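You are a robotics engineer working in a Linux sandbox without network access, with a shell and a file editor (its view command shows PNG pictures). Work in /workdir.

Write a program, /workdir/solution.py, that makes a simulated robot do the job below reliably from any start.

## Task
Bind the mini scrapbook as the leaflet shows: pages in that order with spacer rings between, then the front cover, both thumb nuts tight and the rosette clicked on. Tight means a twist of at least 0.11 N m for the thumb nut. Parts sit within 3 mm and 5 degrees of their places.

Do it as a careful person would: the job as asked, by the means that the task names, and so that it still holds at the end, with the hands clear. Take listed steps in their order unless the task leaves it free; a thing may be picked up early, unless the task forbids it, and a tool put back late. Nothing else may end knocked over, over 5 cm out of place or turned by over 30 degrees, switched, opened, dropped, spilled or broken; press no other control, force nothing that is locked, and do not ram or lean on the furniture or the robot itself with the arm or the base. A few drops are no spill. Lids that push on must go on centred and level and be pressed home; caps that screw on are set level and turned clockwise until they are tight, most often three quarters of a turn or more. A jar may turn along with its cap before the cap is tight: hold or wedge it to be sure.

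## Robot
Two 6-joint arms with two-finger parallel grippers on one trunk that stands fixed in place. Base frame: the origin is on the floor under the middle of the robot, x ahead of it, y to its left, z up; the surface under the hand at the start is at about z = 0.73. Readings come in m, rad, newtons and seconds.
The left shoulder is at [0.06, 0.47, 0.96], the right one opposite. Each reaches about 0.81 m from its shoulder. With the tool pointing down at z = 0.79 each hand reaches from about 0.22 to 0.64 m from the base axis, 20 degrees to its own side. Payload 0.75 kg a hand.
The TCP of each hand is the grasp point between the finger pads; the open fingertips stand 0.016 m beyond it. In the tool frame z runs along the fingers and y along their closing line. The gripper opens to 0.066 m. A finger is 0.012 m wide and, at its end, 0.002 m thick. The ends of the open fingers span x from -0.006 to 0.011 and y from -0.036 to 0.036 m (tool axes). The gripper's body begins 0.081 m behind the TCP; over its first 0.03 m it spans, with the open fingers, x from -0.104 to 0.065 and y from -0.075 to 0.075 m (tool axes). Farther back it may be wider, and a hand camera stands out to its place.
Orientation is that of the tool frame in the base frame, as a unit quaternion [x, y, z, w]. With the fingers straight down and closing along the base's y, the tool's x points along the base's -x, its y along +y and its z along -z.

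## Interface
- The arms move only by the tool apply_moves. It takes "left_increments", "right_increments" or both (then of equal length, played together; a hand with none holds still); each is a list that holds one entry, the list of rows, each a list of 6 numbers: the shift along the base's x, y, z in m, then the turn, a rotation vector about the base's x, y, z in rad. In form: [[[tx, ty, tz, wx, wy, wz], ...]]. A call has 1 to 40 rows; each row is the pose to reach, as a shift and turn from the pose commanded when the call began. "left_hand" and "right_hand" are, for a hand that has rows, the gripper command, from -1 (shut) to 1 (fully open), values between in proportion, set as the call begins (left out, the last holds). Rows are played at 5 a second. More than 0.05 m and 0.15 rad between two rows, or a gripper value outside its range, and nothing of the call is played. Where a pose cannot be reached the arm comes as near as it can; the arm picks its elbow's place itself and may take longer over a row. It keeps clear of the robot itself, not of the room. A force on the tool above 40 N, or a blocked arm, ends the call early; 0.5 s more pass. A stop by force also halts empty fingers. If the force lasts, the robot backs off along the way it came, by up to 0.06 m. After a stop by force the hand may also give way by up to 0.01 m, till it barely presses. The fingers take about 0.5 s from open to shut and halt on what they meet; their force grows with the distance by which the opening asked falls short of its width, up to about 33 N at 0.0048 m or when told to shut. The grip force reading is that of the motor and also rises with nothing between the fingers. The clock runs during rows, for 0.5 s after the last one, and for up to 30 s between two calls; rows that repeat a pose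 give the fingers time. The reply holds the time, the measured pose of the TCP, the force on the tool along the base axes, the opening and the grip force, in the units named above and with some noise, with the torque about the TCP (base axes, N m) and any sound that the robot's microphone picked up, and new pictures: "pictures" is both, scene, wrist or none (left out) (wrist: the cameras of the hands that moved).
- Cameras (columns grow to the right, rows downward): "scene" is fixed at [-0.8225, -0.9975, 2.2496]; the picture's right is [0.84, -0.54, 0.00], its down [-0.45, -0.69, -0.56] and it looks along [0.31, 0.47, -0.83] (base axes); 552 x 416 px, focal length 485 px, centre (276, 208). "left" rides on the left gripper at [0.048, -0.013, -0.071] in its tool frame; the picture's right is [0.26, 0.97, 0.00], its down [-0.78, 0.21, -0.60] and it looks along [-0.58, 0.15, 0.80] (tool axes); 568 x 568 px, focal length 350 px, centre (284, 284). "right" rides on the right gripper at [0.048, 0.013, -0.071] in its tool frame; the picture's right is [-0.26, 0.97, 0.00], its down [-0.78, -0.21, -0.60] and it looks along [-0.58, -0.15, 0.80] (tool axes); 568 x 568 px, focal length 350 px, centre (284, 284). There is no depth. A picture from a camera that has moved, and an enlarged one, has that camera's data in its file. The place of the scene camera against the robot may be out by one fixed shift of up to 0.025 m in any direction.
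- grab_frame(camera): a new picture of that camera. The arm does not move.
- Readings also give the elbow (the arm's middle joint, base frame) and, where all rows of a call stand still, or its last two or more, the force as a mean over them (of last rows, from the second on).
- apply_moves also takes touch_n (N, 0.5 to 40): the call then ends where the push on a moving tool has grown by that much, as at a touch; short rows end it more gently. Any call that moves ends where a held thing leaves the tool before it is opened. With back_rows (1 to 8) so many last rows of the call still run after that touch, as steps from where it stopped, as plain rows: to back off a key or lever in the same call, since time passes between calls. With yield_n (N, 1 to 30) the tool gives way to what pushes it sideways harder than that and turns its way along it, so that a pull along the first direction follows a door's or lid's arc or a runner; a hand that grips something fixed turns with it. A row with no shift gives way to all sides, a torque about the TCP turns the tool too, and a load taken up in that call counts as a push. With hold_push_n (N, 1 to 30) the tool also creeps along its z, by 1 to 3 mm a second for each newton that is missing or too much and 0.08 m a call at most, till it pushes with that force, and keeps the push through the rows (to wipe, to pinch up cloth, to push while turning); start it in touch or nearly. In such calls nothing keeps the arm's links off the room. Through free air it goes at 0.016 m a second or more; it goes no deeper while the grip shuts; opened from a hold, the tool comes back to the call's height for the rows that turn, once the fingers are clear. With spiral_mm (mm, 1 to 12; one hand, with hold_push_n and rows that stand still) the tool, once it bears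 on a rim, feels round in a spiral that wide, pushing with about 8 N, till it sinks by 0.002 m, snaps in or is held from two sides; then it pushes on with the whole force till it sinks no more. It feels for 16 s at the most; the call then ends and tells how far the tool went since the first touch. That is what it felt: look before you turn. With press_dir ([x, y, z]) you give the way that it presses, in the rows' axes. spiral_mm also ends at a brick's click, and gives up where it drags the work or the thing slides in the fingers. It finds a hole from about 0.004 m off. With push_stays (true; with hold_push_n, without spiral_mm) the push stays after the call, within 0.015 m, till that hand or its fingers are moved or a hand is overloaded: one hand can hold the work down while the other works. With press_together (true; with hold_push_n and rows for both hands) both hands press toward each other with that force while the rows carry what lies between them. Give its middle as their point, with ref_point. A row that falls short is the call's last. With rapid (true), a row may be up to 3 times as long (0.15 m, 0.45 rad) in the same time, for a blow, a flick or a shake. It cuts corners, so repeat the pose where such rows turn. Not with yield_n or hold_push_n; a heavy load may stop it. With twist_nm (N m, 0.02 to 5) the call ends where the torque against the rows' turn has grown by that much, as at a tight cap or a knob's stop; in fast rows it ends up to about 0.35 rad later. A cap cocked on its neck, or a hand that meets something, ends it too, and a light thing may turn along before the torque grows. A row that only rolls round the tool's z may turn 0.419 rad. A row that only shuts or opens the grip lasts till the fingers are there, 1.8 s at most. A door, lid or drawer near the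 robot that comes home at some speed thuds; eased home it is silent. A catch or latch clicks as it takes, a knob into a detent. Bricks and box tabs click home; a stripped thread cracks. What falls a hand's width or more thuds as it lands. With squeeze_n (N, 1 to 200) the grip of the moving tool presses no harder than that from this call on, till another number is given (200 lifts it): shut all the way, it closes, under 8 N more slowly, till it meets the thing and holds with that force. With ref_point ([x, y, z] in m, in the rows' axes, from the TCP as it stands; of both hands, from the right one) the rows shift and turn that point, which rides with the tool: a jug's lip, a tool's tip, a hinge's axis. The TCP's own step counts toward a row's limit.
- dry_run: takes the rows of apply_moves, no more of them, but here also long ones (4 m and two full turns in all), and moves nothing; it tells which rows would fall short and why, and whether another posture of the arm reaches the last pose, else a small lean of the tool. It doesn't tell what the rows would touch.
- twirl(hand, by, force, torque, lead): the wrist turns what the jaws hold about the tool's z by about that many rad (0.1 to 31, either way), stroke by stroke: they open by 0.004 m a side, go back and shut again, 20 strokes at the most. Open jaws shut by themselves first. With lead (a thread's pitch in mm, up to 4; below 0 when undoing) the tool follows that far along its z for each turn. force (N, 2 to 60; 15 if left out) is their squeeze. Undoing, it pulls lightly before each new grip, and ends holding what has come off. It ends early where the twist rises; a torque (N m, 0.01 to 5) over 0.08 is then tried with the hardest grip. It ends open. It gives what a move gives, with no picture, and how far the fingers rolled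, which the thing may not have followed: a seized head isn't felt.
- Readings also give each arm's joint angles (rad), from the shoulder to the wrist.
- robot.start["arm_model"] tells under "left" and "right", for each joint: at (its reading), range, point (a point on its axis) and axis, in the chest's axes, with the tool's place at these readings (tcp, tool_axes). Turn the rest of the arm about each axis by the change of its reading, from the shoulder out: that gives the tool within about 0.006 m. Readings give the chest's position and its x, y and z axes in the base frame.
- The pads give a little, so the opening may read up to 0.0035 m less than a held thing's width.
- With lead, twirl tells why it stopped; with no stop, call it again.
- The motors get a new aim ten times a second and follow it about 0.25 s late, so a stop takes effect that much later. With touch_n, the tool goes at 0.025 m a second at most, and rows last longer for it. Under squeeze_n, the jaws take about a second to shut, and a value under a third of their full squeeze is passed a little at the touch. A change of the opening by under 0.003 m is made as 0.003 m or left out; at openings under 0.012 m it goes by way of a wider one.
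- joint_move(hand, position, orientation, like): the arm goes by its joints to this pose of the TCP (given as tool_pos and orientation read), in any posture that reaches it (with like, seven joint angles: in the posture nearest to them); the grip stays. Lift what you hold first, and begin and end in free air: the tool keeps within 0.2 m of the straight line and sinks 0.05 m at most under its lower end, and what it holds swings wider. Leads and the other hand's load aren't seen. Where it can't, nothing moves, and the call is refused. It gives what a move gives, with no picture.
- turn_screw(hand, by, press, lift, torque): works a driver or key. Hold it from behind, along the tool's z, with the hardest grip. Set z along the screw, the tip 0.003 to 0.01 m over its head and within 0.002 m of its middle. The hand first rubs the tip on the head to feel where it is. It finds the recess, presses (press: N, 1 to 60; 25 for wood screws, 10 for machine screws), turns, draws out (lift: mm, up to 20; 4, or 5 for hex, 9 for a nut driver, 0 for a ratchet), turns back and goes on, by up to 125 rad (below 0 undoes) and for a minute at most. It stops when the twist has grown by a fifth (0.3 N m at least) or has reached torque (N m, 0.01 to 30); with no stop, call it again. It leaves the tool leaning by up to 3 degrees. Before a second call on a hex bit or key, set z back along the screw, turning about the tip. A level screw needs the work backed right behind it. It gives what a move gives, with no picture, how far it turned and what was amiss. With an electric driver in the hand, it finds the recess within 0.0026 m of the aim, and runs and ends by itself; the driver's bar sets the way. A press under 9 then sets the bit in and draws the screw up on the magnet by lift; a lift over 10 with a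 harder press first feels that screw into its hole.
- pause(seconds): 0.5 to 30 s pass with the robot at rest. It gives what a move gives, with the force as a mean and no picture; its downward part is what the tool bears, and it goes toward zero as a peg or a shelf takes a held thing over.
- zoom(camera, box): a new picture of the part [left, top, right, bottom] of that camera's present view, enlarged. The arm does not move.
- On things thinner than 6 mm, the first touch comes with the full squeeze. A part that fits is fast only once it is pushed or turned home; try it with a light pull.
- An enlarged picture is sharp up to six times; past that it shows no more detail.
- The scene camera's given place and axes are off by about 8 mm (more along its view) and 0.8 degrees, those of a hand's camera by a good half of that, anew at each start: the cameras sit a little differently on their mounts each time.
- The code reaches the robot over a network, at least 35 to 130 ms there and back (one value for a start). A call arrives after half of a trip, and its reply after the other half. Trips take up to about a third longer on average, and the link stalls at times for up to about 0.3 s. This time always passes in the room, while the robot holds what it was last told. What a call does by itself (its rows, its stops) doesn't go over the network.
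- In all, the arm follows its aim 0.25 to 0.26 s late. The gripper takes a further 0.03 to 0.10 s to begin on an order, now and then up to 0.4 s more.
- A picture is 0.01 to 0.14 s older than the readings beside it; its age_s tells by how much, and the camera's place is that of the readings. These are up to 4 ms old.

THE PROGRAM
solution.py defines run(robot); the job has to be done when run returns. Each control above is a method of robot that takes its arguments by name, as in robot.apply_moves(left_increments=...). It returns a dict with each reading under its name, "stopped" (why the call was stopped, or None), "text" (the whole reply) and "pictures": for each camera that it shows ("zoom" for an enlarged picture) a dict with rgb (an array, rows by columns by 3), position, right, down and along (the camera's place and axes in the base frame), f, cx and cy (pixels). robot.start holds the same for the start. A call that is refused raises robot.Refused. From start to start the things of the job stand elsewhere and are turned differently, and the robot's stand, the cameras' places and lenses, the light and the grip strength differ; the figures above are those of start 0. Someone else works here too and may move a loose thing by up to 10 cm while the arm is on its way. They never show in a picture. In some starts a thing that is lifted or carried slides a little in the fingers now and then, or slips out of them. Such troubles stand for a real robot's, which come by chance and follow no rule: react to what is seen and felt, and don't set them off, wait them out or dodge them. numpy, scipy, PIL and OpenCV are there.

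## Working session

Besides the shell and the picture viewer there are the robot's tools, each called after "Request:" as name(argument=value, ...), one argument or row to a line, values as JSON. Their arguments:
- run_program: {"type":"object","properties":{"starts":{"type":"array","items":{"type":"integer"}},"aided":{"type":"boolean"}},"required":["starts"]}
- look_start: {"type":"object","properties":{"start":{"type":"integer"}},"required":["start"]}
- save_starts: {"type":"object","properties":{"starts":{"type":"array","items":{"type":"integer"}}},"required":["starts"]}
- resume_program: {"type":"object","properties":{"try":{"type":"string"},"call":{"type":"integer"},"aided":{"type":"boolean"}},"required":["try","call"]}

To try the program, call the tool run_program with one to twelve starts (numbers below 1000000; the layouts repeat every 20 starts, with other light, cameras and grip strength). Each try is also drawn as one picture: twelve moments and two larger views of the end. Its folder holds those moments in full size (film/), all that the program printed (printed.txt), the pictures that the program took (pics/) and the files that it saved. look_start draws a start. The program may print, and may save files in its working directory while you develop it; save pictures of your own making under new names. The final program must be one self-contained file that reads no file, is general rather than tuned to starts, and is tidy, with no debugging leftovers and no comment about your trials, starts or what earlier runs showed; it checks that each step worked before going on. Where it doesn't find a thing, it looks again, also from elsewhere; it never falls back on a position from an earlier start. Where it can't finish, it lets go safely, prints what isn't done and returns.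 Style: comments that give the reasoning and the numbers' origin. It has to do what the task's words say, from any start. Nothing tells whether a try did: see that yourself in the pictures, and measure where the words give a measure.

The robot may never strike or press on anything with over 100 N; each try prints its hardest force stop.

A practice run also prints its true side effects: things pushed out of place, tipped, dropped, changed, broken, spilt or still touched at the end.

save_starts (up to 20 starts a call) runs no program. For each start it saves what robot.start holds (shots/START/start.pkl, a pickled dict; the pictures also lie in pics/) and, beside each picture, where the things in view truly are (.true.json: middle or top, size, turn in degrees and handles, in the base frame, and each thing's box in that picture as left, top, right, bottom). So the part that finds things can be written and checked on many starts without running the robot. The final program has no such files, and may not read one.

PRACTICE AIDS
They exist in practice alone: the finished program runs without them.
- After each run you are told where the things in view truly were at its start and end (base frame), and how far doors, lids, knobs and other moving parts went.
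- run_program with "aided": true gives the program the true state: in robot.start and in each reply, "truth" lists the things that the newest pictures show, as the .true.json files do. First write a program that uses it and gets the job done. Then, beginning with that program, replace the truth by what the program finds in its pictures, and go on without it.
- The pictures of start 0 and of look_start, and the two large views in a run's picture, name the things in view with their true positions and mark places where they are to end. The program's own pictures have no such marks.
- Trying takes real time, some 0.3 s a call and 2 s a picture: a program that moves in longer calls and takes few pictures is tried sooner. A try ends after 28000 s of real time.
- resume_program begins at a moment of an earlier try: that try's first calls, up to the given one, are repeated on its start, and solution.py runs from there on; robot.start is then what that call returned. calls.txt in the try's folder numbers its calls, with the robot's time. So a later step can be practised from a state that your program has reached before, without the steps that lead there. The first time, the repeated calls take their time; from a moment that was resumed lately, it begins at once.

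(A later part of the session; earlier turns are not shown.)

```bash
cd /workdir; awk '/> pick rosette/{p=1} /> screw/{p=0} p' runs/029_start0/log.txt | grep -v -e PIC | cut -c1-250
```

```text
  99.4 > pick rosette
  99.4 > search rosette
 105.4    r see rosette 1.00 [ 0.2 -0.8  0. ] 0.0
 105.4 > plan rosette
 105.4   plan right lean 6 at [-75.2 -62.1   0. ] yaw 52
 107.7    r see rosette 1.00 [-0.2  0.2  0. ] 0.0
 107.7    r desc [ 1.7  3.4 36.5] 0.1 [1.7 2.6 3.5] w 42.0 lead -1.8 []
 108.9    r desc [ 0.  -0.3 28.9] 0.1 [-2.9 -3.8  1.7] w 42.0 lead -3.2 []
 110.3    r desc [-1.  -1.5 17.9] 0.1 [1.3 2.6 3.7] w 42.0 lead -2.1 []
 111.7    r desc [-1.6 -2.3  5.2] 0.1 [-1.2 -0.6  3.8] w 42.0 lead -2.9 []
 112.5    r desc [-0.3 -0.8  3.3] 0.1 [1.1 0.8 4. ] w 42.0 lead -3.2 []
 113.3    r desc [-0.7 -1.4  0.5] 0.1 [-0.9 -0.7  4.2] w 42.0 lead -4.0 []
 115.0 TEXT stopped in row 2 (right hand): the held thing left the tool; the commanded pose is now the measured one
 115.8   width 22.0 -> 20.8 force 5.4
 117.2 OFFSET 4
 119.6 TRUTH rosette(478,-70,795|87|1)
 119.6    r see rosette 0.56 [ 0.  -0.   0.5] 0.6
 119.6    r see stud 0.86 [-0.5  1.1  0. ] 0.1
 119.6 stud [ 44.7 -52.1   5.9] held [ 3.1 -0.  20. ]
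 119.6    r desc [ 3.4 -1.  28.6] 0.1 [0.2 0.5 2.9] w 20.8 lead -5.1 [([478, -70, 796], 1)]
 120.9    r desc [ 0.9 -1.  25.6] 0.0 [1.8 3.1 2.6] w 20.8 lead -5.0 [([476, -70, 793], 1)]
 121.7    r desc [ 0.7 -1.5 22.7] 0.0 [1.9 1.7 2.7] w 20.8 lead -4.9 [([476, -71, 790], 1)]
 122.5    r desc [-0.4  0.2 19.9] 0.1 [3.  3.1 3. ] w 20.8 lead -4.8 [([475, -69, 787], 1)]
 124.1    r desc [-1.  -0.5 12.9] 0.1 [-5.3 -4.4  2.4] w 26.8 lead -5.8 [([474, -70, 780], 1)]
 125.1    r desc [-1.8 -1.3  7.7] 0.0 [-3.3 -3.4  3.3] w 26.8 lead -6.2 [([473, -71, 775], 1)]
 125.9    r desc [0.  0.  7.4] 0.1 [2.1 2.7 3.2] w 26.8 lead -5.9 [([475, -69, 774], 1)]
 126.7    r desc [0.3 0.1 7.2] 0.1 [1.5 1.2 2.9] w 26.8 lead -4.9 [([475, -69, 774], 1)]
 127.5    r desc [ 0.1 -0.1  5.2] 0.1 [3.3 2.8 2.6] w 26.8 lead -5.7 [([475, -70, 772], 1)]
 127.5 TRUTH rosette(475,-70,772|87|1)
 127.5    r see rosette 0.96 [0.  0.  0.8] 1.0
 127.5 held [ 3.1  0.  19.2]
 127.5    r desc [ 0.1 -0.1  5.2] 0.1 [3.3 2.8 2.6] w 26.8 lead -5.7 [([475, -70, 772], 1)]
 128.4    r desc [-0.  -0.2  4.1] 0.1 [0.4 0.8 2.8] w 26.8 lead -5.0 [([475, -70, 771], 1)]
 129.2    r desc [-0.  -0.3  2.6] 0.1 [-0.3 -0.4  3.6] w 26.8 lead -5.3 [([475, -70, 770], 1)]
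 129.2    r sink 0.0 [-0.  -0.3  6.6] 0.1 [-0.3 -0.4  3.6] w 26.8 lead -5.3 [([475, -70, 770], 1)]
 130.0    r sink 0.1 [0.1 0.  4.7] 0.1 [-0.7 -0.5  2.9] w 26.8 lead -5.2 [([475, -70, 768], 1)]
 130.8    r sink 1.0 [-0.  -0.2  3.6] 0.1 [-1.4 -0.6  6.1] w 26.8 lead -4.3 [([475, -69, 767], 1)]
 131.6    r sink 2.7 [0.9 0.1 3.4] 0.1 [ 4.6  4.7 10.6] w 26.8 lead -2.5 [([476, -69, 766], 1)]
 132.4    r sink 4.4 [1.2 0.3 3.4] 0.1 [-1.3 -1.8  9.4] w 26.8 lead -0.4 [([476, -69, 766], 1)]
 133.1    r sink 6.1 [1.4 0.5 3.5] 0.1 [-3.6 -3.4  9.8] w 26.8 lead 1.7 [([476, -69, 767], 1)]
 133.1 TRUTH rosette(476,-69,767|87|1)
 133.1    r see rosette 0.92 [0. 0. 0.] 1.2
 133.1 held [ 3.1  0.  19.2] [([478, -25, 754], 0), ([476, -69, 767], 1), ([478, -25, 778], 0)]
 133.1 OFFSET 2.5
 134.9 TRUTH rosette(476,-73,793|87|0)
 134.9    r see rosette 0.88 [ 0.  -0.  -0.1] 0.2
 134.9    r see stud 0.75 [ 0.9 -0.2  0. ] 0.1
 134.9 stud [ 45.6 -52.2   5.9] held [ 3.1  0.  19.3]
 134.9    r desc [-0.3 -2.1 27.1] 0.2 [-6.8 -6.5  3.2] w 26.8 lead -6.6 [([476, -73, 793], 0)]
 136.1    r desc [ 0.8 -0.5 24.6] -0.2 [-3.7 -3.7  2.7] w 26.8 lead -6.2 [([478, -71, 791], 0)]
 137.1    r desc [ 0.7 -0.4 18.8] -0.2 [-5.8 -5.2  2.4] w 26.8 lead -6.0 [([477, -71, 785], 0)]
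 138.1    r desc [ 1.1  0.3 13.4] -0.2 [-3.3 -3.   4.4] w 26.8 lead -5.4 [([478, -70, 780], 0)]
 138.9    r desc [ 1.5  0.8 12.1] -0.4 [-0.3 -0.4  3.1] w 26.8 lead -4.1 [([478, -70, 778], 1)]
 139.7    r desc [1.2 0.3 9.3] 0.0 [-2.4 -2.   2.6] w 26.8 lead -4.7 [([478, -70, 775], 0)]
 140.5    r desc [ 0.4 -0.3  7.6] -0.0 [2.5 2.4 2.4] w 26.8 lead -5.2 [([477, -71, 774], 0)]
 141.3    r desc [ 0.  -0.4  7. ] -0.0 [2.9 3.1 3.5] w 26.8 lead -4.6 [([477, -71, 773], 0)]
 141.3 TRUTH rosette(477,-71,773|87|0)
 141.3    r see rosette 0.92 [-0. -0. -0.] 0.3
 141.3 held [ 3.1  0.  19.3]
 141.3    r desc [ 0.  -0.4  7. ] -0.0 [2.9 3.1 3.5] w 26.8 lead -4.6 [([477, -71, 773], 0)]
 142.2    r desc [ 0.  -0.3  3.7] 0.1 [0.6 0.3 4. ] w 26.8 lead -4.7 [([477, -71, 770], 0)]
 143.0    r desc [ 0.2 -0.1  2.9] 0.1 [2.7 3.1 3.6] w 26.8 lead -4.3 [([477, -71, 769], 0)]
 143.0    r sink 0.0 [ 0.2 -0.1  6.9] 0.1 [2.7 3.1 3.6] w 26.8 lead -4.3 [([477, -71, 769], 0)]
 143.8    r sink 0.0 [-0.4 -0.5  4.6] 0.1 [3.9 3.5 3.9] w 26.8 lead -4.7 [([477, -71, 767], 0)]
 144.6    r sink 1.8 [-0.2 -0.3  4.4] 0.1 [-0.7 -0.4  6.4] w 26.8 lead -2.8 [([477, -71, 767], 0)]
 145.4    r sink 3.6 [-0.  -0.2  4.4] 0.1 [-3.1 -3.4  8.8] w 26.8 lead -0.8 [([477, -71, 767], 0)]
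 146.2    r sink 5.0 [ 0.6 -0.   4.1] 0.1 [-6.6 -5.9  9.5] w 26.8 lead 0.8 [([477, -71, 766], 0)]
 147.0    r sink 6.4 [1.  0.3 4. ] 0.1 [-10.1  -9.1  12.5] w 26.8 lead 2.8 [([477, -70, 766], 1)]
 147.0 TRUTH cover(479,-25,754|-90|0) rosette(477,-70,766|87|1)
 147.0    r see rosette 0.92 [0.  0.  0.1] 0.7
 147.0 held [ 3.1  0.  19.3] [([479, -25, 754], 0), ([477, -70, 766], 1), ([478, -25, 778], 0)]
 147.0 OFFSET 1.5
 148.7 TRUTH rosette(477,-72,792|87|0)
 148.7    r see rosette 0.79 [ 0.  -0.  -0.1] 0.0
 148.7    r see stud 0.82 [-0.5 -0.7  0. ] 0.1
 148.7 stud [ 45.1 -52.9   5.9] held [ 3.1  0.  19.4]
 148.7    r desc [ 0.3  0.6 25.5] 0.2 [-8.1 -6.8  2.8] w 26.8 lead -8.3 [([477, -72, 792], 0)]
 150.4    r desc [ 1.7  1.6 21.6] 0.2 [-1.4 -1.3  2.8] w 26.8 lead -6.2 [([479, -70, 788], 0)]
 151.2    r desc [ 0.9  1.  17.7] 0.2 [-7.7 -5.3  2.3] w 26.8 lead -6.9 [([478, -71, 784], 0)]
 152.0    r desc [ 0.8  0.9 17.2] 0.2 [2.  2.1 3.7] w 26.8 lead -4.4 [([478, -71, 783], 0)]
 152.8    r desc [ 0.5 -0.1 14.4] 0.0 [2.2 2.4 3.2] w 26.8 lead -4.1 [([478, -72, 781], 0)]
 153.8    r desc [-0.2 -0.9  8.5] -0.0 [ 0.7 -0.2  2.4] w 26.8 lead -4.1 [([477, -73, 775], 0)]
 154.6    r desc [-0.7 -1.4  5. ] -0.0 [-1.1 -1.   3.7] w 26.8 lead -5.8 [([477, -73, 771], 1)]
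 155.4    r desc [-0.6 -1.4  4.8] -0.0 [1.9 1.8 2.4] w 26.8 lead -6.1 [([477, -73, 771], 0)]
 156.2    r desc [-0.9 -2.   3. ] -0.1 [-8.1 -8.2  2.3] w 26.8 lead -8.0 [([476, -74, 769], 1)]
 156.2 TRUTH rosette(476,-74,769|87|1)
 156.2    r see rosette 0.83 [-0.  0.  0.] 0.5
 156.2 held [ 3.1  0.  19.3]
 156.2    r desc [-0.9 -2.   3. ] -0.1 [-8.1 -8.2  2.3] w 26.8 lead -8.0 [([476, -74, 769], 1)]
 157.5    r desc [-0.9 -1.   3. ] -0.2 [-7.3 -6.3  2.6] w 26.8 lead -8.1 [([476, -73, 769], 1)]
 158.3    r desc [-0.1 -0.2  2.7] -0.2 [-9.  -7.9  2.4] w 26.8 lead -8.3 [([477, -72, 769], 0)]
 158.3    r sink 0.0 [-0.1 -0.2  6.7] -0.2 [-9.  -7.9  2.4] w 26.8 lead -8.3 [([477, -72, 769], 0)]
 159.1    r sink 0.3 [-0.4 -0.5  5. ] -0.2 [-9.6 -9.4  3.7] w 26.8 lead -8.0 [([477, -72, 767], 0)]
 159.9    r sink 1.5 [0.3 0.2 4.2] -0.2 [-5.9 -6.9  5. ] w 26.8 lead -6.8 [([477, -72, 767], 0)]
 160.7    r sink 3.2 [0.7 0.7 4.1] -0.2 [-5.1 -6.1  5.5] w 26.8 lead -4.9 [([478, -71, 767], 0)]
 161.5    r sink 5.1 [1.5 1.2 4.3] -0.2 [-6.1 -5.8  6.2] w 26.8 lead -2.7 [([478, -71, 767], 0)]
 162.3    r sink 6.4 [2.1 2.2 4.1] -0.2 [-2.6 -2.2  8.9] w 26.8 lead -0.9 [([479, -70, 767], 1)]
 162.3 TRUTH rosette(479,-70,767|87|1) cover(478,-25,778|-89|0)
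 162.3    r see rosette 0.88 [-0.  -0.  -0.1] 0.8
 162.3 held [ 3.1  0.  19.4] [([478, -25, 754], 0), ([479, -70, 767], 1), ([478, -25, 778], 0)]
 162.3 OFFSET 0
 164.1 TRUTH rosette(479,-72,797|87|0)
 164.1    r see rosette 0.83 [ 0. -0.  0.] 0.6
 164.1    r see stud 0.71 [0.9 0.3 0. ] 0.1
 164.1 stud [ 46.  -52.7   5.9] held [ 3.1  0.  19.4]
 164.1    r desc [ 0.1  1.  31. ] -0.1 [2.2 2.1 3.9] w 26.8 lead -2.7 [([479, -72, 797], 0)]
 165.8    r desc [-0.2  1.2 23.9] -0.1 [2.8 2.9 4. ] w 26.8 lead -3.8 [([479, -72, 790], 0)]
 166.5    r desc [-0.  -0.2 20.1] 0.0 [-1.1 -1.   3.1] w 26.8 lead -4.6 [([479, -73, 787], 0)]
 167.6    r desc [ 0.  -0.2 14.8] 0.0 [2.4 2.3 2. ] w 26.8 lead -3.9 [([479, -73, 781], 0)]
 168.6    r desc [-0.3 -0.5  7.8] 0.0 [2.8 2.8 4.1] w 26.8 lead -4.9 [([479, -73, 774], 0)]
 169.3    r desc [-0.6 -1.2  5.5] -0.0 [-1.3 -2.5  3.3] w 26.8 lead -5.9 [([478, -74, 772], 0)]
 170.1    r desc [-1.  -1.3  3.9] -0.0 [-4.  -2.9  2.4] w 26.8 lead -7.6 [([478, -74, 770], 0)]
 170.1 TRUTH rosette(478,-74,770|87|0)
 170.1    r see rosette 0.83 [ 0.  0. -0.] 0.2
 170.1 held [ 3.1  0.  19.4]
 170.1    r desc [-1.  -1.3  3.9] -0.0 [-4.  -2.9  2.4] w 26.8 lead -7.6 [([478, -74, 770], 0)]
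 171.4    r desc [-0.9 -0.4  2.1] -0.0 [-3.9 -3.3  2.7] w 26.8 lead -9.0 [([478, -73, 769], 0)]
 172.2    r desc [0.2 0.8 2.1] 0.0 [4.9 4.9 2.3] w 26.8 lead -9.1 [([479, -72, 768], 0)]
 172.2    r sink 0.0 [0.2 0.8 6.1] 0.0 [4.9 4.9 2.3] w 26.8 lead -9.1 [([479, -72, 768], 0)]
 173.0    r sink 1.9 [0.7 1.1 6. ] 0.0 [2.5 2.5 3.2] w 26.8 lead -7.2 [([479, -72, 768], 1)]
 173.8    r sink 3.2 [1.  1.2 5.5] 0.0 [2.9 2.9 3.8] w 26.8 lead -5.7 [([480, -71, 768], 1)]
 174.6    r sink 3.9 [0.9 1.3 4.5] 0.0 [0.3 0.  5.1] w 26.8 lead -4.7 [([480, -71, 767], 1)]
 175.6    r sink 5.4 [1.1 1.5 4.4] 0.0 [-1.3 -0.7  7.1] w 26.8 lead -2.8 [([480, -71, 767], 1)]
 176.4    r sink 6.8 [1.3 1.7 4.3] 0.0 [-2.6 -2.9  8.3] w 26.8 lead -0.9 [([480, -71, 767], 1)]
 176.4 TRUTH rosette(480,-71,767|87|1)
 176.4    r see rosette 0.88 [-0.  0. -0.] 1.0
 176.4 held [ 3.1  0.  19.4] [([478, -25, 754], 0), ([480, -71, 767], 1), ([478, -25, 778], 0)]
 177.5 press 6 [ 46.9 -51.3  10.1] F [1.5 0.6 7.7] e [ 0 -2  8 -1 -1  1] tau [-0.32, -5.0, -3.05, -0.03, -0.73, 0.0] w 26.8 [([478, -25, 754], 0), ([480, -71, 766], 1), ([478, -25, 778], 0)]
 178.5 press 9 [ 46.8 -51.4  10. ] F [ 8.6  7.7 11.9] e [-1  8  6  3  7 -2] tau [0.07, -9.07, -7.21, 0.1, -2.63, -0.02] w 26.8 [([478, -25, 754], 0), ([480, -71, 766], 1), ([478, -25, 778], 0)]
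 179.4 press 12 [ 44.4 -51.3   9.7] F [ 0.   1.4 15.4] e [-3 16  8  1  5 -4] tau [0.63, -9.39, -5.22, 0.12, -0.82, -0.03] w 26.8 [([478, -25, 754], 0), ([477, -71, 766], 0), ([478, -25, 778], 0)]
 180.4 press 15 [ 43.4 -51.1   9.7] F [ 1.5  3.5 20.6] e [-4 25 10 -2  7 -1] tau [0.93, -12.62, -7.32, 0.32, -1.19, -0.0] w 26.8 [([478, -25, 754], 0), ([476, -71, 766], 0), ([478, -25, 778], 0)]
 181.4 press 18 [ 42.5 -51.2   9.6] F [ 2.5  2.9 21.5] e [-7 33 14  4  7 -9] tau [0.34, -13.28, -7.79, 0.02, -1.37, -0.06] w 26.8 [([478, -25, 754], 0), ([475, -71, 766], 0), ([478, -25, 778], 0)]
 182.4 press 21 [ 41.6 -51.7   9.4] F [ 7.7  9.6 27.4] e [-5 42 16 -2  8 -3] tau [1.16, -17.93, -11.87, 0.4, -2.89, -0.0] w 26.8 [([478, -25, 754], 0), ([474, -71, 766], 0), ([478, -25, 778], 0)]
 183.4 press 24 [ 39.1 -51.2   8.2] F [-0.2  4.6 27.2] e [-7 47 21 -9  5 -1] tau [2.06, -16.57, -9.38, 0.59, -1.47, -0.03] w 26.8 [([478, -25, 754], 1), ([472, -71, 766], 3), ([478, -25, 778], 0)]
 184.4 press 27 [ 36.1 -53.2   2.1] F [10.9 12.9 29. ] e [-8 47 19 -7  7 -2] tau [1.28, -19.45, -13.46, 0.43, -3.5, 0.01] w 24.8 [([478, -25, 754], 0), ([471, -73, 765], 28), ([478, -25, 778], 0)]
 185.5 press 30 [ 36.  -53.3   2.1] F [ 4.1  7.4 30.4] e [-9 55 22 -4 11 -4] tau [1.54, -19.06, -11.59, 0.5, -2.25, 0.02] w 24.8 [([478, -26, 754], 0), ([471, -73, 765], 28), ([478, -25, 778], 0)]
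 186.5 TEXT stopped in row 2 (right hand): the force on the tool passed its limit at 40 N (the readings are from after the stop); the commanded pose is now the measured one
 187.3 press 33 [ 35.9 -53.1   2.3] F [-7.6 -6.8  2.6] e [  0 -15  -5   0   0   0] tau [0.04, 0.16, 2.17, 0.09, 1.71, -0.0] w 24.8 [([478, -25, 754], 0), ([471, -73, 766], 28), ([478, -25, 778], 0)]
 188.7 clicked False
 188.7 TRUTH rosette(471,-73,766|89|28)
 188.7    r see rosette 0.94 [-0.1 -0.   7.2] 0.4
 188.7 held [ 2.4  0.  12.3] [([478, -25, 754], 0), ([471, -73, 766], 28), ([478, -25, 778], 0)]
 188.7 OFFSET 0
 190.5 TRUTH rosette(478,-74,791|89|28)
 190.5    r see rosette 0.74 [-0.  -0.   0.6] 0.2
 190.5    r see stud 0.93 [-1.3 -0.6  0. ] 0.1
 190.5 stud [ 44.7 -53.3   5.9] held [ 2.4  0.  11.7]
 190.5    r desc [-1.8 -0.2 25.2] 0.0 [-11.  -10.3   3.5] w 24.8 lead -9.1 [([478, -74, 791], 28)]
 191.8    r desc [-0.5  0.6 22.5] 0.0 [-11.1 -10.5   2.9] w 24.8 lead -9.0 [([479, -73, 788], 28)]
 192.8    r desc [ 1.5  1.6 18.3] -0.0 [-5.1 -5.3  2.1] w 24.8 lead -7.2 [([481, -72, 784], 28)]
 193.7    r desc [ 2.5  2.1 17. ] 0.0 [-1.6 -1.7  2.8] w 24.8 lead -5.4 [([482, -72, 782], 29)]
 194.5    r desc [ 1.5  0.5 13.3] 0.1 [-3.5 -4.8  0.9] w 24.8 lead -5.9 [([481, -73, 779], 29)]
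 195.3    r desc [ 0.6 -0.6 11.1] 0.1 [2.2 3.  3.4] w 24.8 lead -5.5 [([480, -74, 777], 28)]
 196.1    r desc [ 0.5 -0.7  7.8] 0.1 [1.5 1.8 3. ] w 24.8 lead -5.2 [([480, -74, 773], 28)]
 196.9    r desc [ 0.5 -0.8  7.5] 0.1 [1.8 1.3 2.8] w 24.8 lead -4.8 [([480, -74, 773], 28)]
 197.7    r desc [-0.7  1.   6.8] -0.2 [2.8 3.  3.8] w 24.8 lead -5.0 [([479, -73, 772], 28)]
 198.5    r desc [-0.2 -0.1  5.8] -0.1 [-3.6 -3.8  3. ] w 24.8 lead -5.7 [([480, -74, 771], 28)]
 198.5 TRUTH rosette(480,-74,771|89|28)
 198.5    r see rosette 0.89 [ 0.   0.  -0.3] 0.2
 198.5 held [ 2.4  0.  12. ]
 198.5    r desc [-0.2 -0.1  5.8] -0.1 [-3.6 -3.8  3. ] w 24.8 lead -5.7 [([480, -74, 771], 28)]
 199.4    r desc [-0.8 -0.4  3.7] -0.1 [-4.7 -5.6  4.6] w 24.8 lead -5.5 [([479, -74, 769], 28)]
 200.2    r desc [-0.5 -0.1  3.6] -0.1 [0.9 1.2 5. ] w 24.8 lead -4.4 [([479, -74, 769], 28)]
 201.0    r desc [-0.4  0.   3.5] -0.1 [-5.3 -4.   5.5] w 24.8 lead -3.3 [([479, -74, 769], 28)]
 201.8    r desc [-0.3  0.1  3.4] -0.1 [-5.6 -4.2  6.6] w 24.8 lead -2.2 [([480, -74, 769], 28)]
 201.8    r sink 0.0 [-0.3  0.1  7.4] -0.1 [-5.6 -4.2  6.6] w 24.8 lead -2.2 [([480, -74, 769], 28)]
 202.6    r sink 1.9 [-0.3  0.6  7.3] -0.0 [-5.  -4.9  7.2] w 24.8 lead -0.3 [([480, -73, 769], 28)]
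 203.4    r sink 3.2 [0.2 0.9 6.8] -0.0 [-5.9 -3.7 10. ] w 24.8 lead 1.2 [([480, -72, 768], 28)]
 204.1    r sink 4.7 [0.5 1.8 6.6] -0.0 [-3.8 -1.3 10.7] w 24.8 lead 3.0 [([480, -72, 768], 28)]
 204.9    r sink 6.0 [0.4 2.4 6.4] 0.0 [-9.9 -7.5 12.5] w 24.8 lead 4.8 [([480, -71, 768], 28)]
 204.9 TRUTH cover(478,-25,754|-89|0) rosette(480,-71,768|89|28)
 204.9    r see rosette 0.85 [ 0.  -0.   0.4] 0.4
 204.9 held [ 2.4  0.  11.6] [([478, -25, 754], 0), ([480, -71, 768], 28), ([478, -25, 778], 0)]
 206.4 press 6 [ 43.9 -50.2  12. ] F [-1.4 -0.7  6.8] e [-2 -3  8 -1  0  0] tau [0.25, -4.03, -1.93, 0.07, -0.2, -0.02] w 24.8 [([478, -25, 754], 0), ([479, -70, 767], 28), ([478, -25, 778], 0)]
 207.4 press 9 [ 43.  -50.   11.4] F [1.9 3.  9.3] e [-3  5  9 -1  4 -1] tau [0.56, -6.39, -4.2, 0.25, -1.22, 0.0] w 24.8 [([478, -25, 754], 0), ([478, -70, 767], 28), ([478, -25, 778], 0)]
 208.4 press 12 [ 40.7 -50.3   9.8] F [ 9.1  9.4 13.5] e [-5 15  3 -5 10  3] tau [0.52, -10.02, -7.84, 0.1, -2.62, -0.01] w 24.8 [([478, -25, 754], 0), ([476, -70, 766], 28), ([478, -25, 778], 0)]
 209.4 press 15 [ 40.6 -50.3   9.8] F [-2.8 -1.1 12.9] e [-5 25  2 -3 18  2] tau [0.64, -7.3, -3.35, 0.1, -0.08, -0.05] w 24.8 [([478, -25, 754], 0), ([476, -70, 766], 28), ([478, -25, 778], 0)]
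 210.4 press 18 [ 40.6 -50.4   9.8] F [ 0.9  2.8 18.7] e [-5 32  7 -3 20  2] tau [0.88, -11.63, -6.72, 0.36, -1.23, -0.03] w 24.8 [([478, -25, 754], 0), ([476, -70, 766], 28), ([478, -25, 778], 0)]
 211.4 press 21 [ 40.5 -50.4   9.8] F [10.3 11.  20. ] e [-5 41  9 -2 25  1] tau [0.77, -14.17, -10.45, 0.33, -3.18, -0.02] w 24.8 [([478, -25, 754], 0), ([476, -70, 766], 28), ([478, -25, 778], 0)]
 212.4 press 24 [ 40.5 -50.4   9.8] F [ 4.8  7.1 21.9] e [-5 48 15 -2 26  1] tau [1.21, -14.64, -9.55, 0.41, -2.52, -0.03] w 24.8 [([478, -25, 754], 0), ([476, -70, 766], 28), ([478, -25, 778], 0)]
 213.4 press 27 [ 40.5 -50.5   9.8] F [10.8 11.8 26. ] e [-6 53 24 -1 22  1] tau [0.9, -17.86, -12.56, 0.42, -3.53, -0.0] w 24.8 [([478, -25, 754], 0), ([476, -70, 766], 28), ([478, -25, 778], 0)]
 214.4 press 30 [ 40.4 -50.6   9.8] F [-0.7  0.8 25. ] e [-6 61 28 -1 24 -1] tau [0.68, -14.98, -7.99, 0.11, -1.05, -0.09] w 24.8 [([478, -25, 754], 0), ([476, -70, 766], 28), ([478, -25, 778], 0)]
 215.4 press 33 [ 40.3 -50.7   9.8] F [15.6 15.9 30.4] e [-6 68 33 -1 25 -1] tau [0.83, -21.5, -15.76, 0.32, -4.79, -0.03] w 24.8 [([478, -25, 754], 0), ([476, -70, 765], 28), ([478, -25, 778], 0)]
 216.8 clicked False
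 216.8 TRUTH rosette(476,-70,766|89|28)
 216.8    r see rosette 0.74 [ 0.  -0.   1.7] 0.4
 216.8 held [2.2 0.  9.9] [([478, -25, 754], 0), ([476, -70, 766], 28), ([478, -25, 778], 0)]
 216.8 OFFSET 0
 218.9 TRUTH rosette(478,-73,790|89|28)
 218.9    r see rosette 0.74 [-0.   0.  -1.9] 0.1
 218.9    r see stud 0.50 [1.4 0.2 0. ] 0.1
 218.9 stud [ 44.7 -53.3   5.9] held [ 2.4  0.  11.7]
 218.9    r desc [-2.2  0.6 24.3] 0.0 [-5.7 -5.3  2.3] w 24.8 lead -7.6 [([477, -73, 790], 28)]
 220.4    r desc [-1.4  0.8 20.9] -0.0 [-11.9 -10.3   2.6] w 24.8 lead -8.1 [([478, -73, 786], 28)]
 221.2    r desc [ 1.1 -0.5 19.3] 0.2 [-5.4 -4.8  2.3] w 24.8 lead -6.7 [([481, -74, 785], 29)]
 222.2    r desc [ 1.2 -0.6 12.5] 0.2 [-5.7 -4.8  2.4] w 24.8 lead -7.5 [([481, -74, 778], 29)]
 223.0    r desc [ 1.8  0.3 10.8] 0.1 [3.6 3.7 2.1] w 24.8 lead -6.9 [([481, -73, 776], 29)]
 223.8    r desc [ 1.1 -0.4  8.6] -0.0 [-7.5 -8.   2. ] w 24.8 lead -7.4 [([481, -74, 774], 29)]
 224.6    r desc [0.3 0.1 8.2] 0.0 [-0.7  0.   2.9] w 24.8 lead -6.8 [([480, -73, 774], 28)]
 225.4    r desc [0.3 0.  7.7] 0.0 [-0.9  0.7  2.9] w 24.8 lead -5.7 [([480, -74, 773], 28)]
 226.2    r desc [0.4 0.3 7.5] 0.0 [2.1 1.4 3.8] w 24.8 lead -4.7 [([480, -73, 773], 28)]
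 227.0    r desc [ 0.3 -0.1  5.9] 0.0 [ 0.2 -0.4  3.5] w 24.8 lead -5.2 [([480, -74, 771], 28)]
 227.0    r see rosette 0.90 [-0.   0.  -0.1] 0.3
 227.0 held [ 2.4  0.  11.8]
 227.0    r desc [ 0.3 -0.1  5.9] 0.0 [ 0.2 -0.4  3.5] w 24.8 lead -5.2 [([480, -74, 771], 28)]
 228.0    r desc [ 0.1 -0.2  3.6] 0.0 [2.3 1.7 4.2] w 24.8 lead -5.1 [([480, -74, 769], 28)]
 228.8    r desc [-0.  -0.2  3.5] 0.0 [-1.6 -0.9  5.7] w 24.8 lead -4.0 [([480, -74, 769], 28)]
 229.6    r desc [0.1 0.  3.4] 0.0 [-2.7 -2.1  5.5] w 24.8 lead -2.9 [([480, -74, 769], 28)]
 229.6    r sink 0.0 [0.1 0.  7.4] 0.0 [-2.7 -2.1  5.5] w 24.8 lead -2.9 [([480, -74, 769], 28)]
 230.4    r sink 1.6 [0.2 0.3 7. ] 0.0 [-5.5 -4.7  7.7] w 24.8 lead -1.3 [([480, -73, 769], 28)]
 231.2    r sink 3.3 [0.7 1.  6.9] -0.1 [-2.5 -1.5  8.1] w 24.8 lead 0.6 [([480, -73, 769], 28)]
 232.0    r sink 4.8 [0.8 1.6 6.7] 0.0 [-8.1 -6.1 12.2] w 24.8 lead 2.4 [([480, -72, 768], 28)]
 232.8    r sink 5.8 [0.5 2.5 6.2] 0.0 [-11.2  -9.6  12. ] w 24.8 lead 3.9 [([480, -71, 768], 28)]
 233.6    r sink 7.0 [0.6 3.3 5.9] 0.0 [-10.3  -8.5  13.1] w 24.8 lead 5.7 [([480, -70, 768], 28)]
 233.6 TRUTH rosette(480,-70,768|89|28)
 233.6    r see rosette 0.89 [0.  0.  0.2] 1.2
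 233.6 held [ 2.4  0.  11.7] [([478, -25, 754], 0), ([480, -70, 768], 28), ([478, -25, 778], 0)]
 234.7 press 6 [ 44.4 -49.4  11.5] F [ 0.5 -0.5  8.1] e [-2 -2  6  0  3 -2] tau [-0.38, -5.02, -2.76, -0.07, -0.5, -0.03] w 24.8 [([478, -25, 754], 0), ([479, -69, 767], 28), ([478, -25, 778], 0)]
 235.7 press 9 [ 43.1 -49.2  10.6] F [ 9.6 11.8 12.8] e [-3  7  3 -2 10  0] tau [1.35, -10.0, -8.3, 0.51, -3.03, 0.02] w 24.8 [([478, -25, 754], 0), ([478, -69, 767], 28), ([478, -25, 778], 0)]
 236.7 press 12 [ 41.5 -49.4  10. ] F [-3.5 -2.  12.5] e [-5 13  9 -2  6 -2] tau [0.52, -6.84, -2.86, 0.2, 0.17, -0.02] w 24.4 [([478, -25, 754], 0), ([477, -69, 766], 26), ([478, -25, 778], 0)]
 237.7 press 15 [ 41.5 -49.5   9.9] F [ 2.1  2.3 14.5] e [-4 20 14 -2  7 -2] tau [0.2, -9.3, -5.63, 0.05, -1.25, -0.03] w 24.4 [([478, -25, 754], 0), ([477, -70, 766], 26), ([478, -25, 778], 0)]
 238.7 press 18 [ 41.4 -49.6   9.9] F [13.3 14.2 19.4] e [-4 30 15 -4 14  2] tau [0.91, -14.54, -11.55, 0.37, -3.94, 0.05] w 24.4 [([478, -25, 754], 0), ([476, -70, 766], 26), ([478, -25, 778], 0)]
 239.6 press 21 [ 41.4 -49.7   9.9] F [15.4 16.9 21.8] e [-5 38 18 -1 17  0] tau [1.4, -16.61, -13.38, 0.33, -4.72, -0.1] w 24.4 [([478, -25, 754], 0), ([476, -70, 766], 26), ([478, -25, 778], 0)]
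 240.6 press 24 [ 41.4 -49.7   9.9] F [ 4.6  5.8 23.2] e [-4 44 25 -4 16  2] tau [0.73, -15.2, -9.63, 0.3, -2.36, -0.03] w 24.4 [([478, -25, 754], 0), ([476, -70, 766], 26), ([478, -25, 778], 0)]
 241.6 press 27 [ 41.3 -49.8   9.9] F [20.6 21.5 26.9] e [-5 53 28 -2 20  0] tau [1.29, -20.82, -17.04, 0.54, -6.16, -0.01] w 24.4 [([478, -25, 754], 0), ([476, -70, 766], 26), ([478, -25, 778], 0)]
 242.5 TEXT stopped in row 2 (right hand): the force on the tool passed its limit at 40 N (the readings are from after the stop); the commanded pose is now the measured one
 243.3 press 30 [ 41.4 -49.6   9.9] F [7.1 6.8 5. ] e [  0 -16  -5   0   0   2] tau [0.14, -4.31, -4.15, 0.11, -1.63, 0.05] w 24.0 [([478, -25, 754], 0), ([476, -70, 766], 26), ([478, -25, 778], 0)]
 244.9 clicked False
 244.9 TRUTH rosette(476,-70,766|90|26)
 244.9    r see rosette 0.95 [0.  0.  1.1] 1.2
 244.9 held [ 2.2  0.  10.6] [([478, -25, 754], 0), ([476, -70, 766], 26), ([478, -25, 778], 0)]
 244.9 > release right
 246.7   width 38.5 -> 38.4 force 0.0
 246.7 > seated right rosette
 249.5 TRUTH rosette(477,-73,764|95|0)
 249.5    r see rosette 1.00 [ 0.9  0.9 -0.8] 0.4
 249.5    r see back cover 0.00 [-0. -0.  0.] 0.0
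 249.5 < seated True
```

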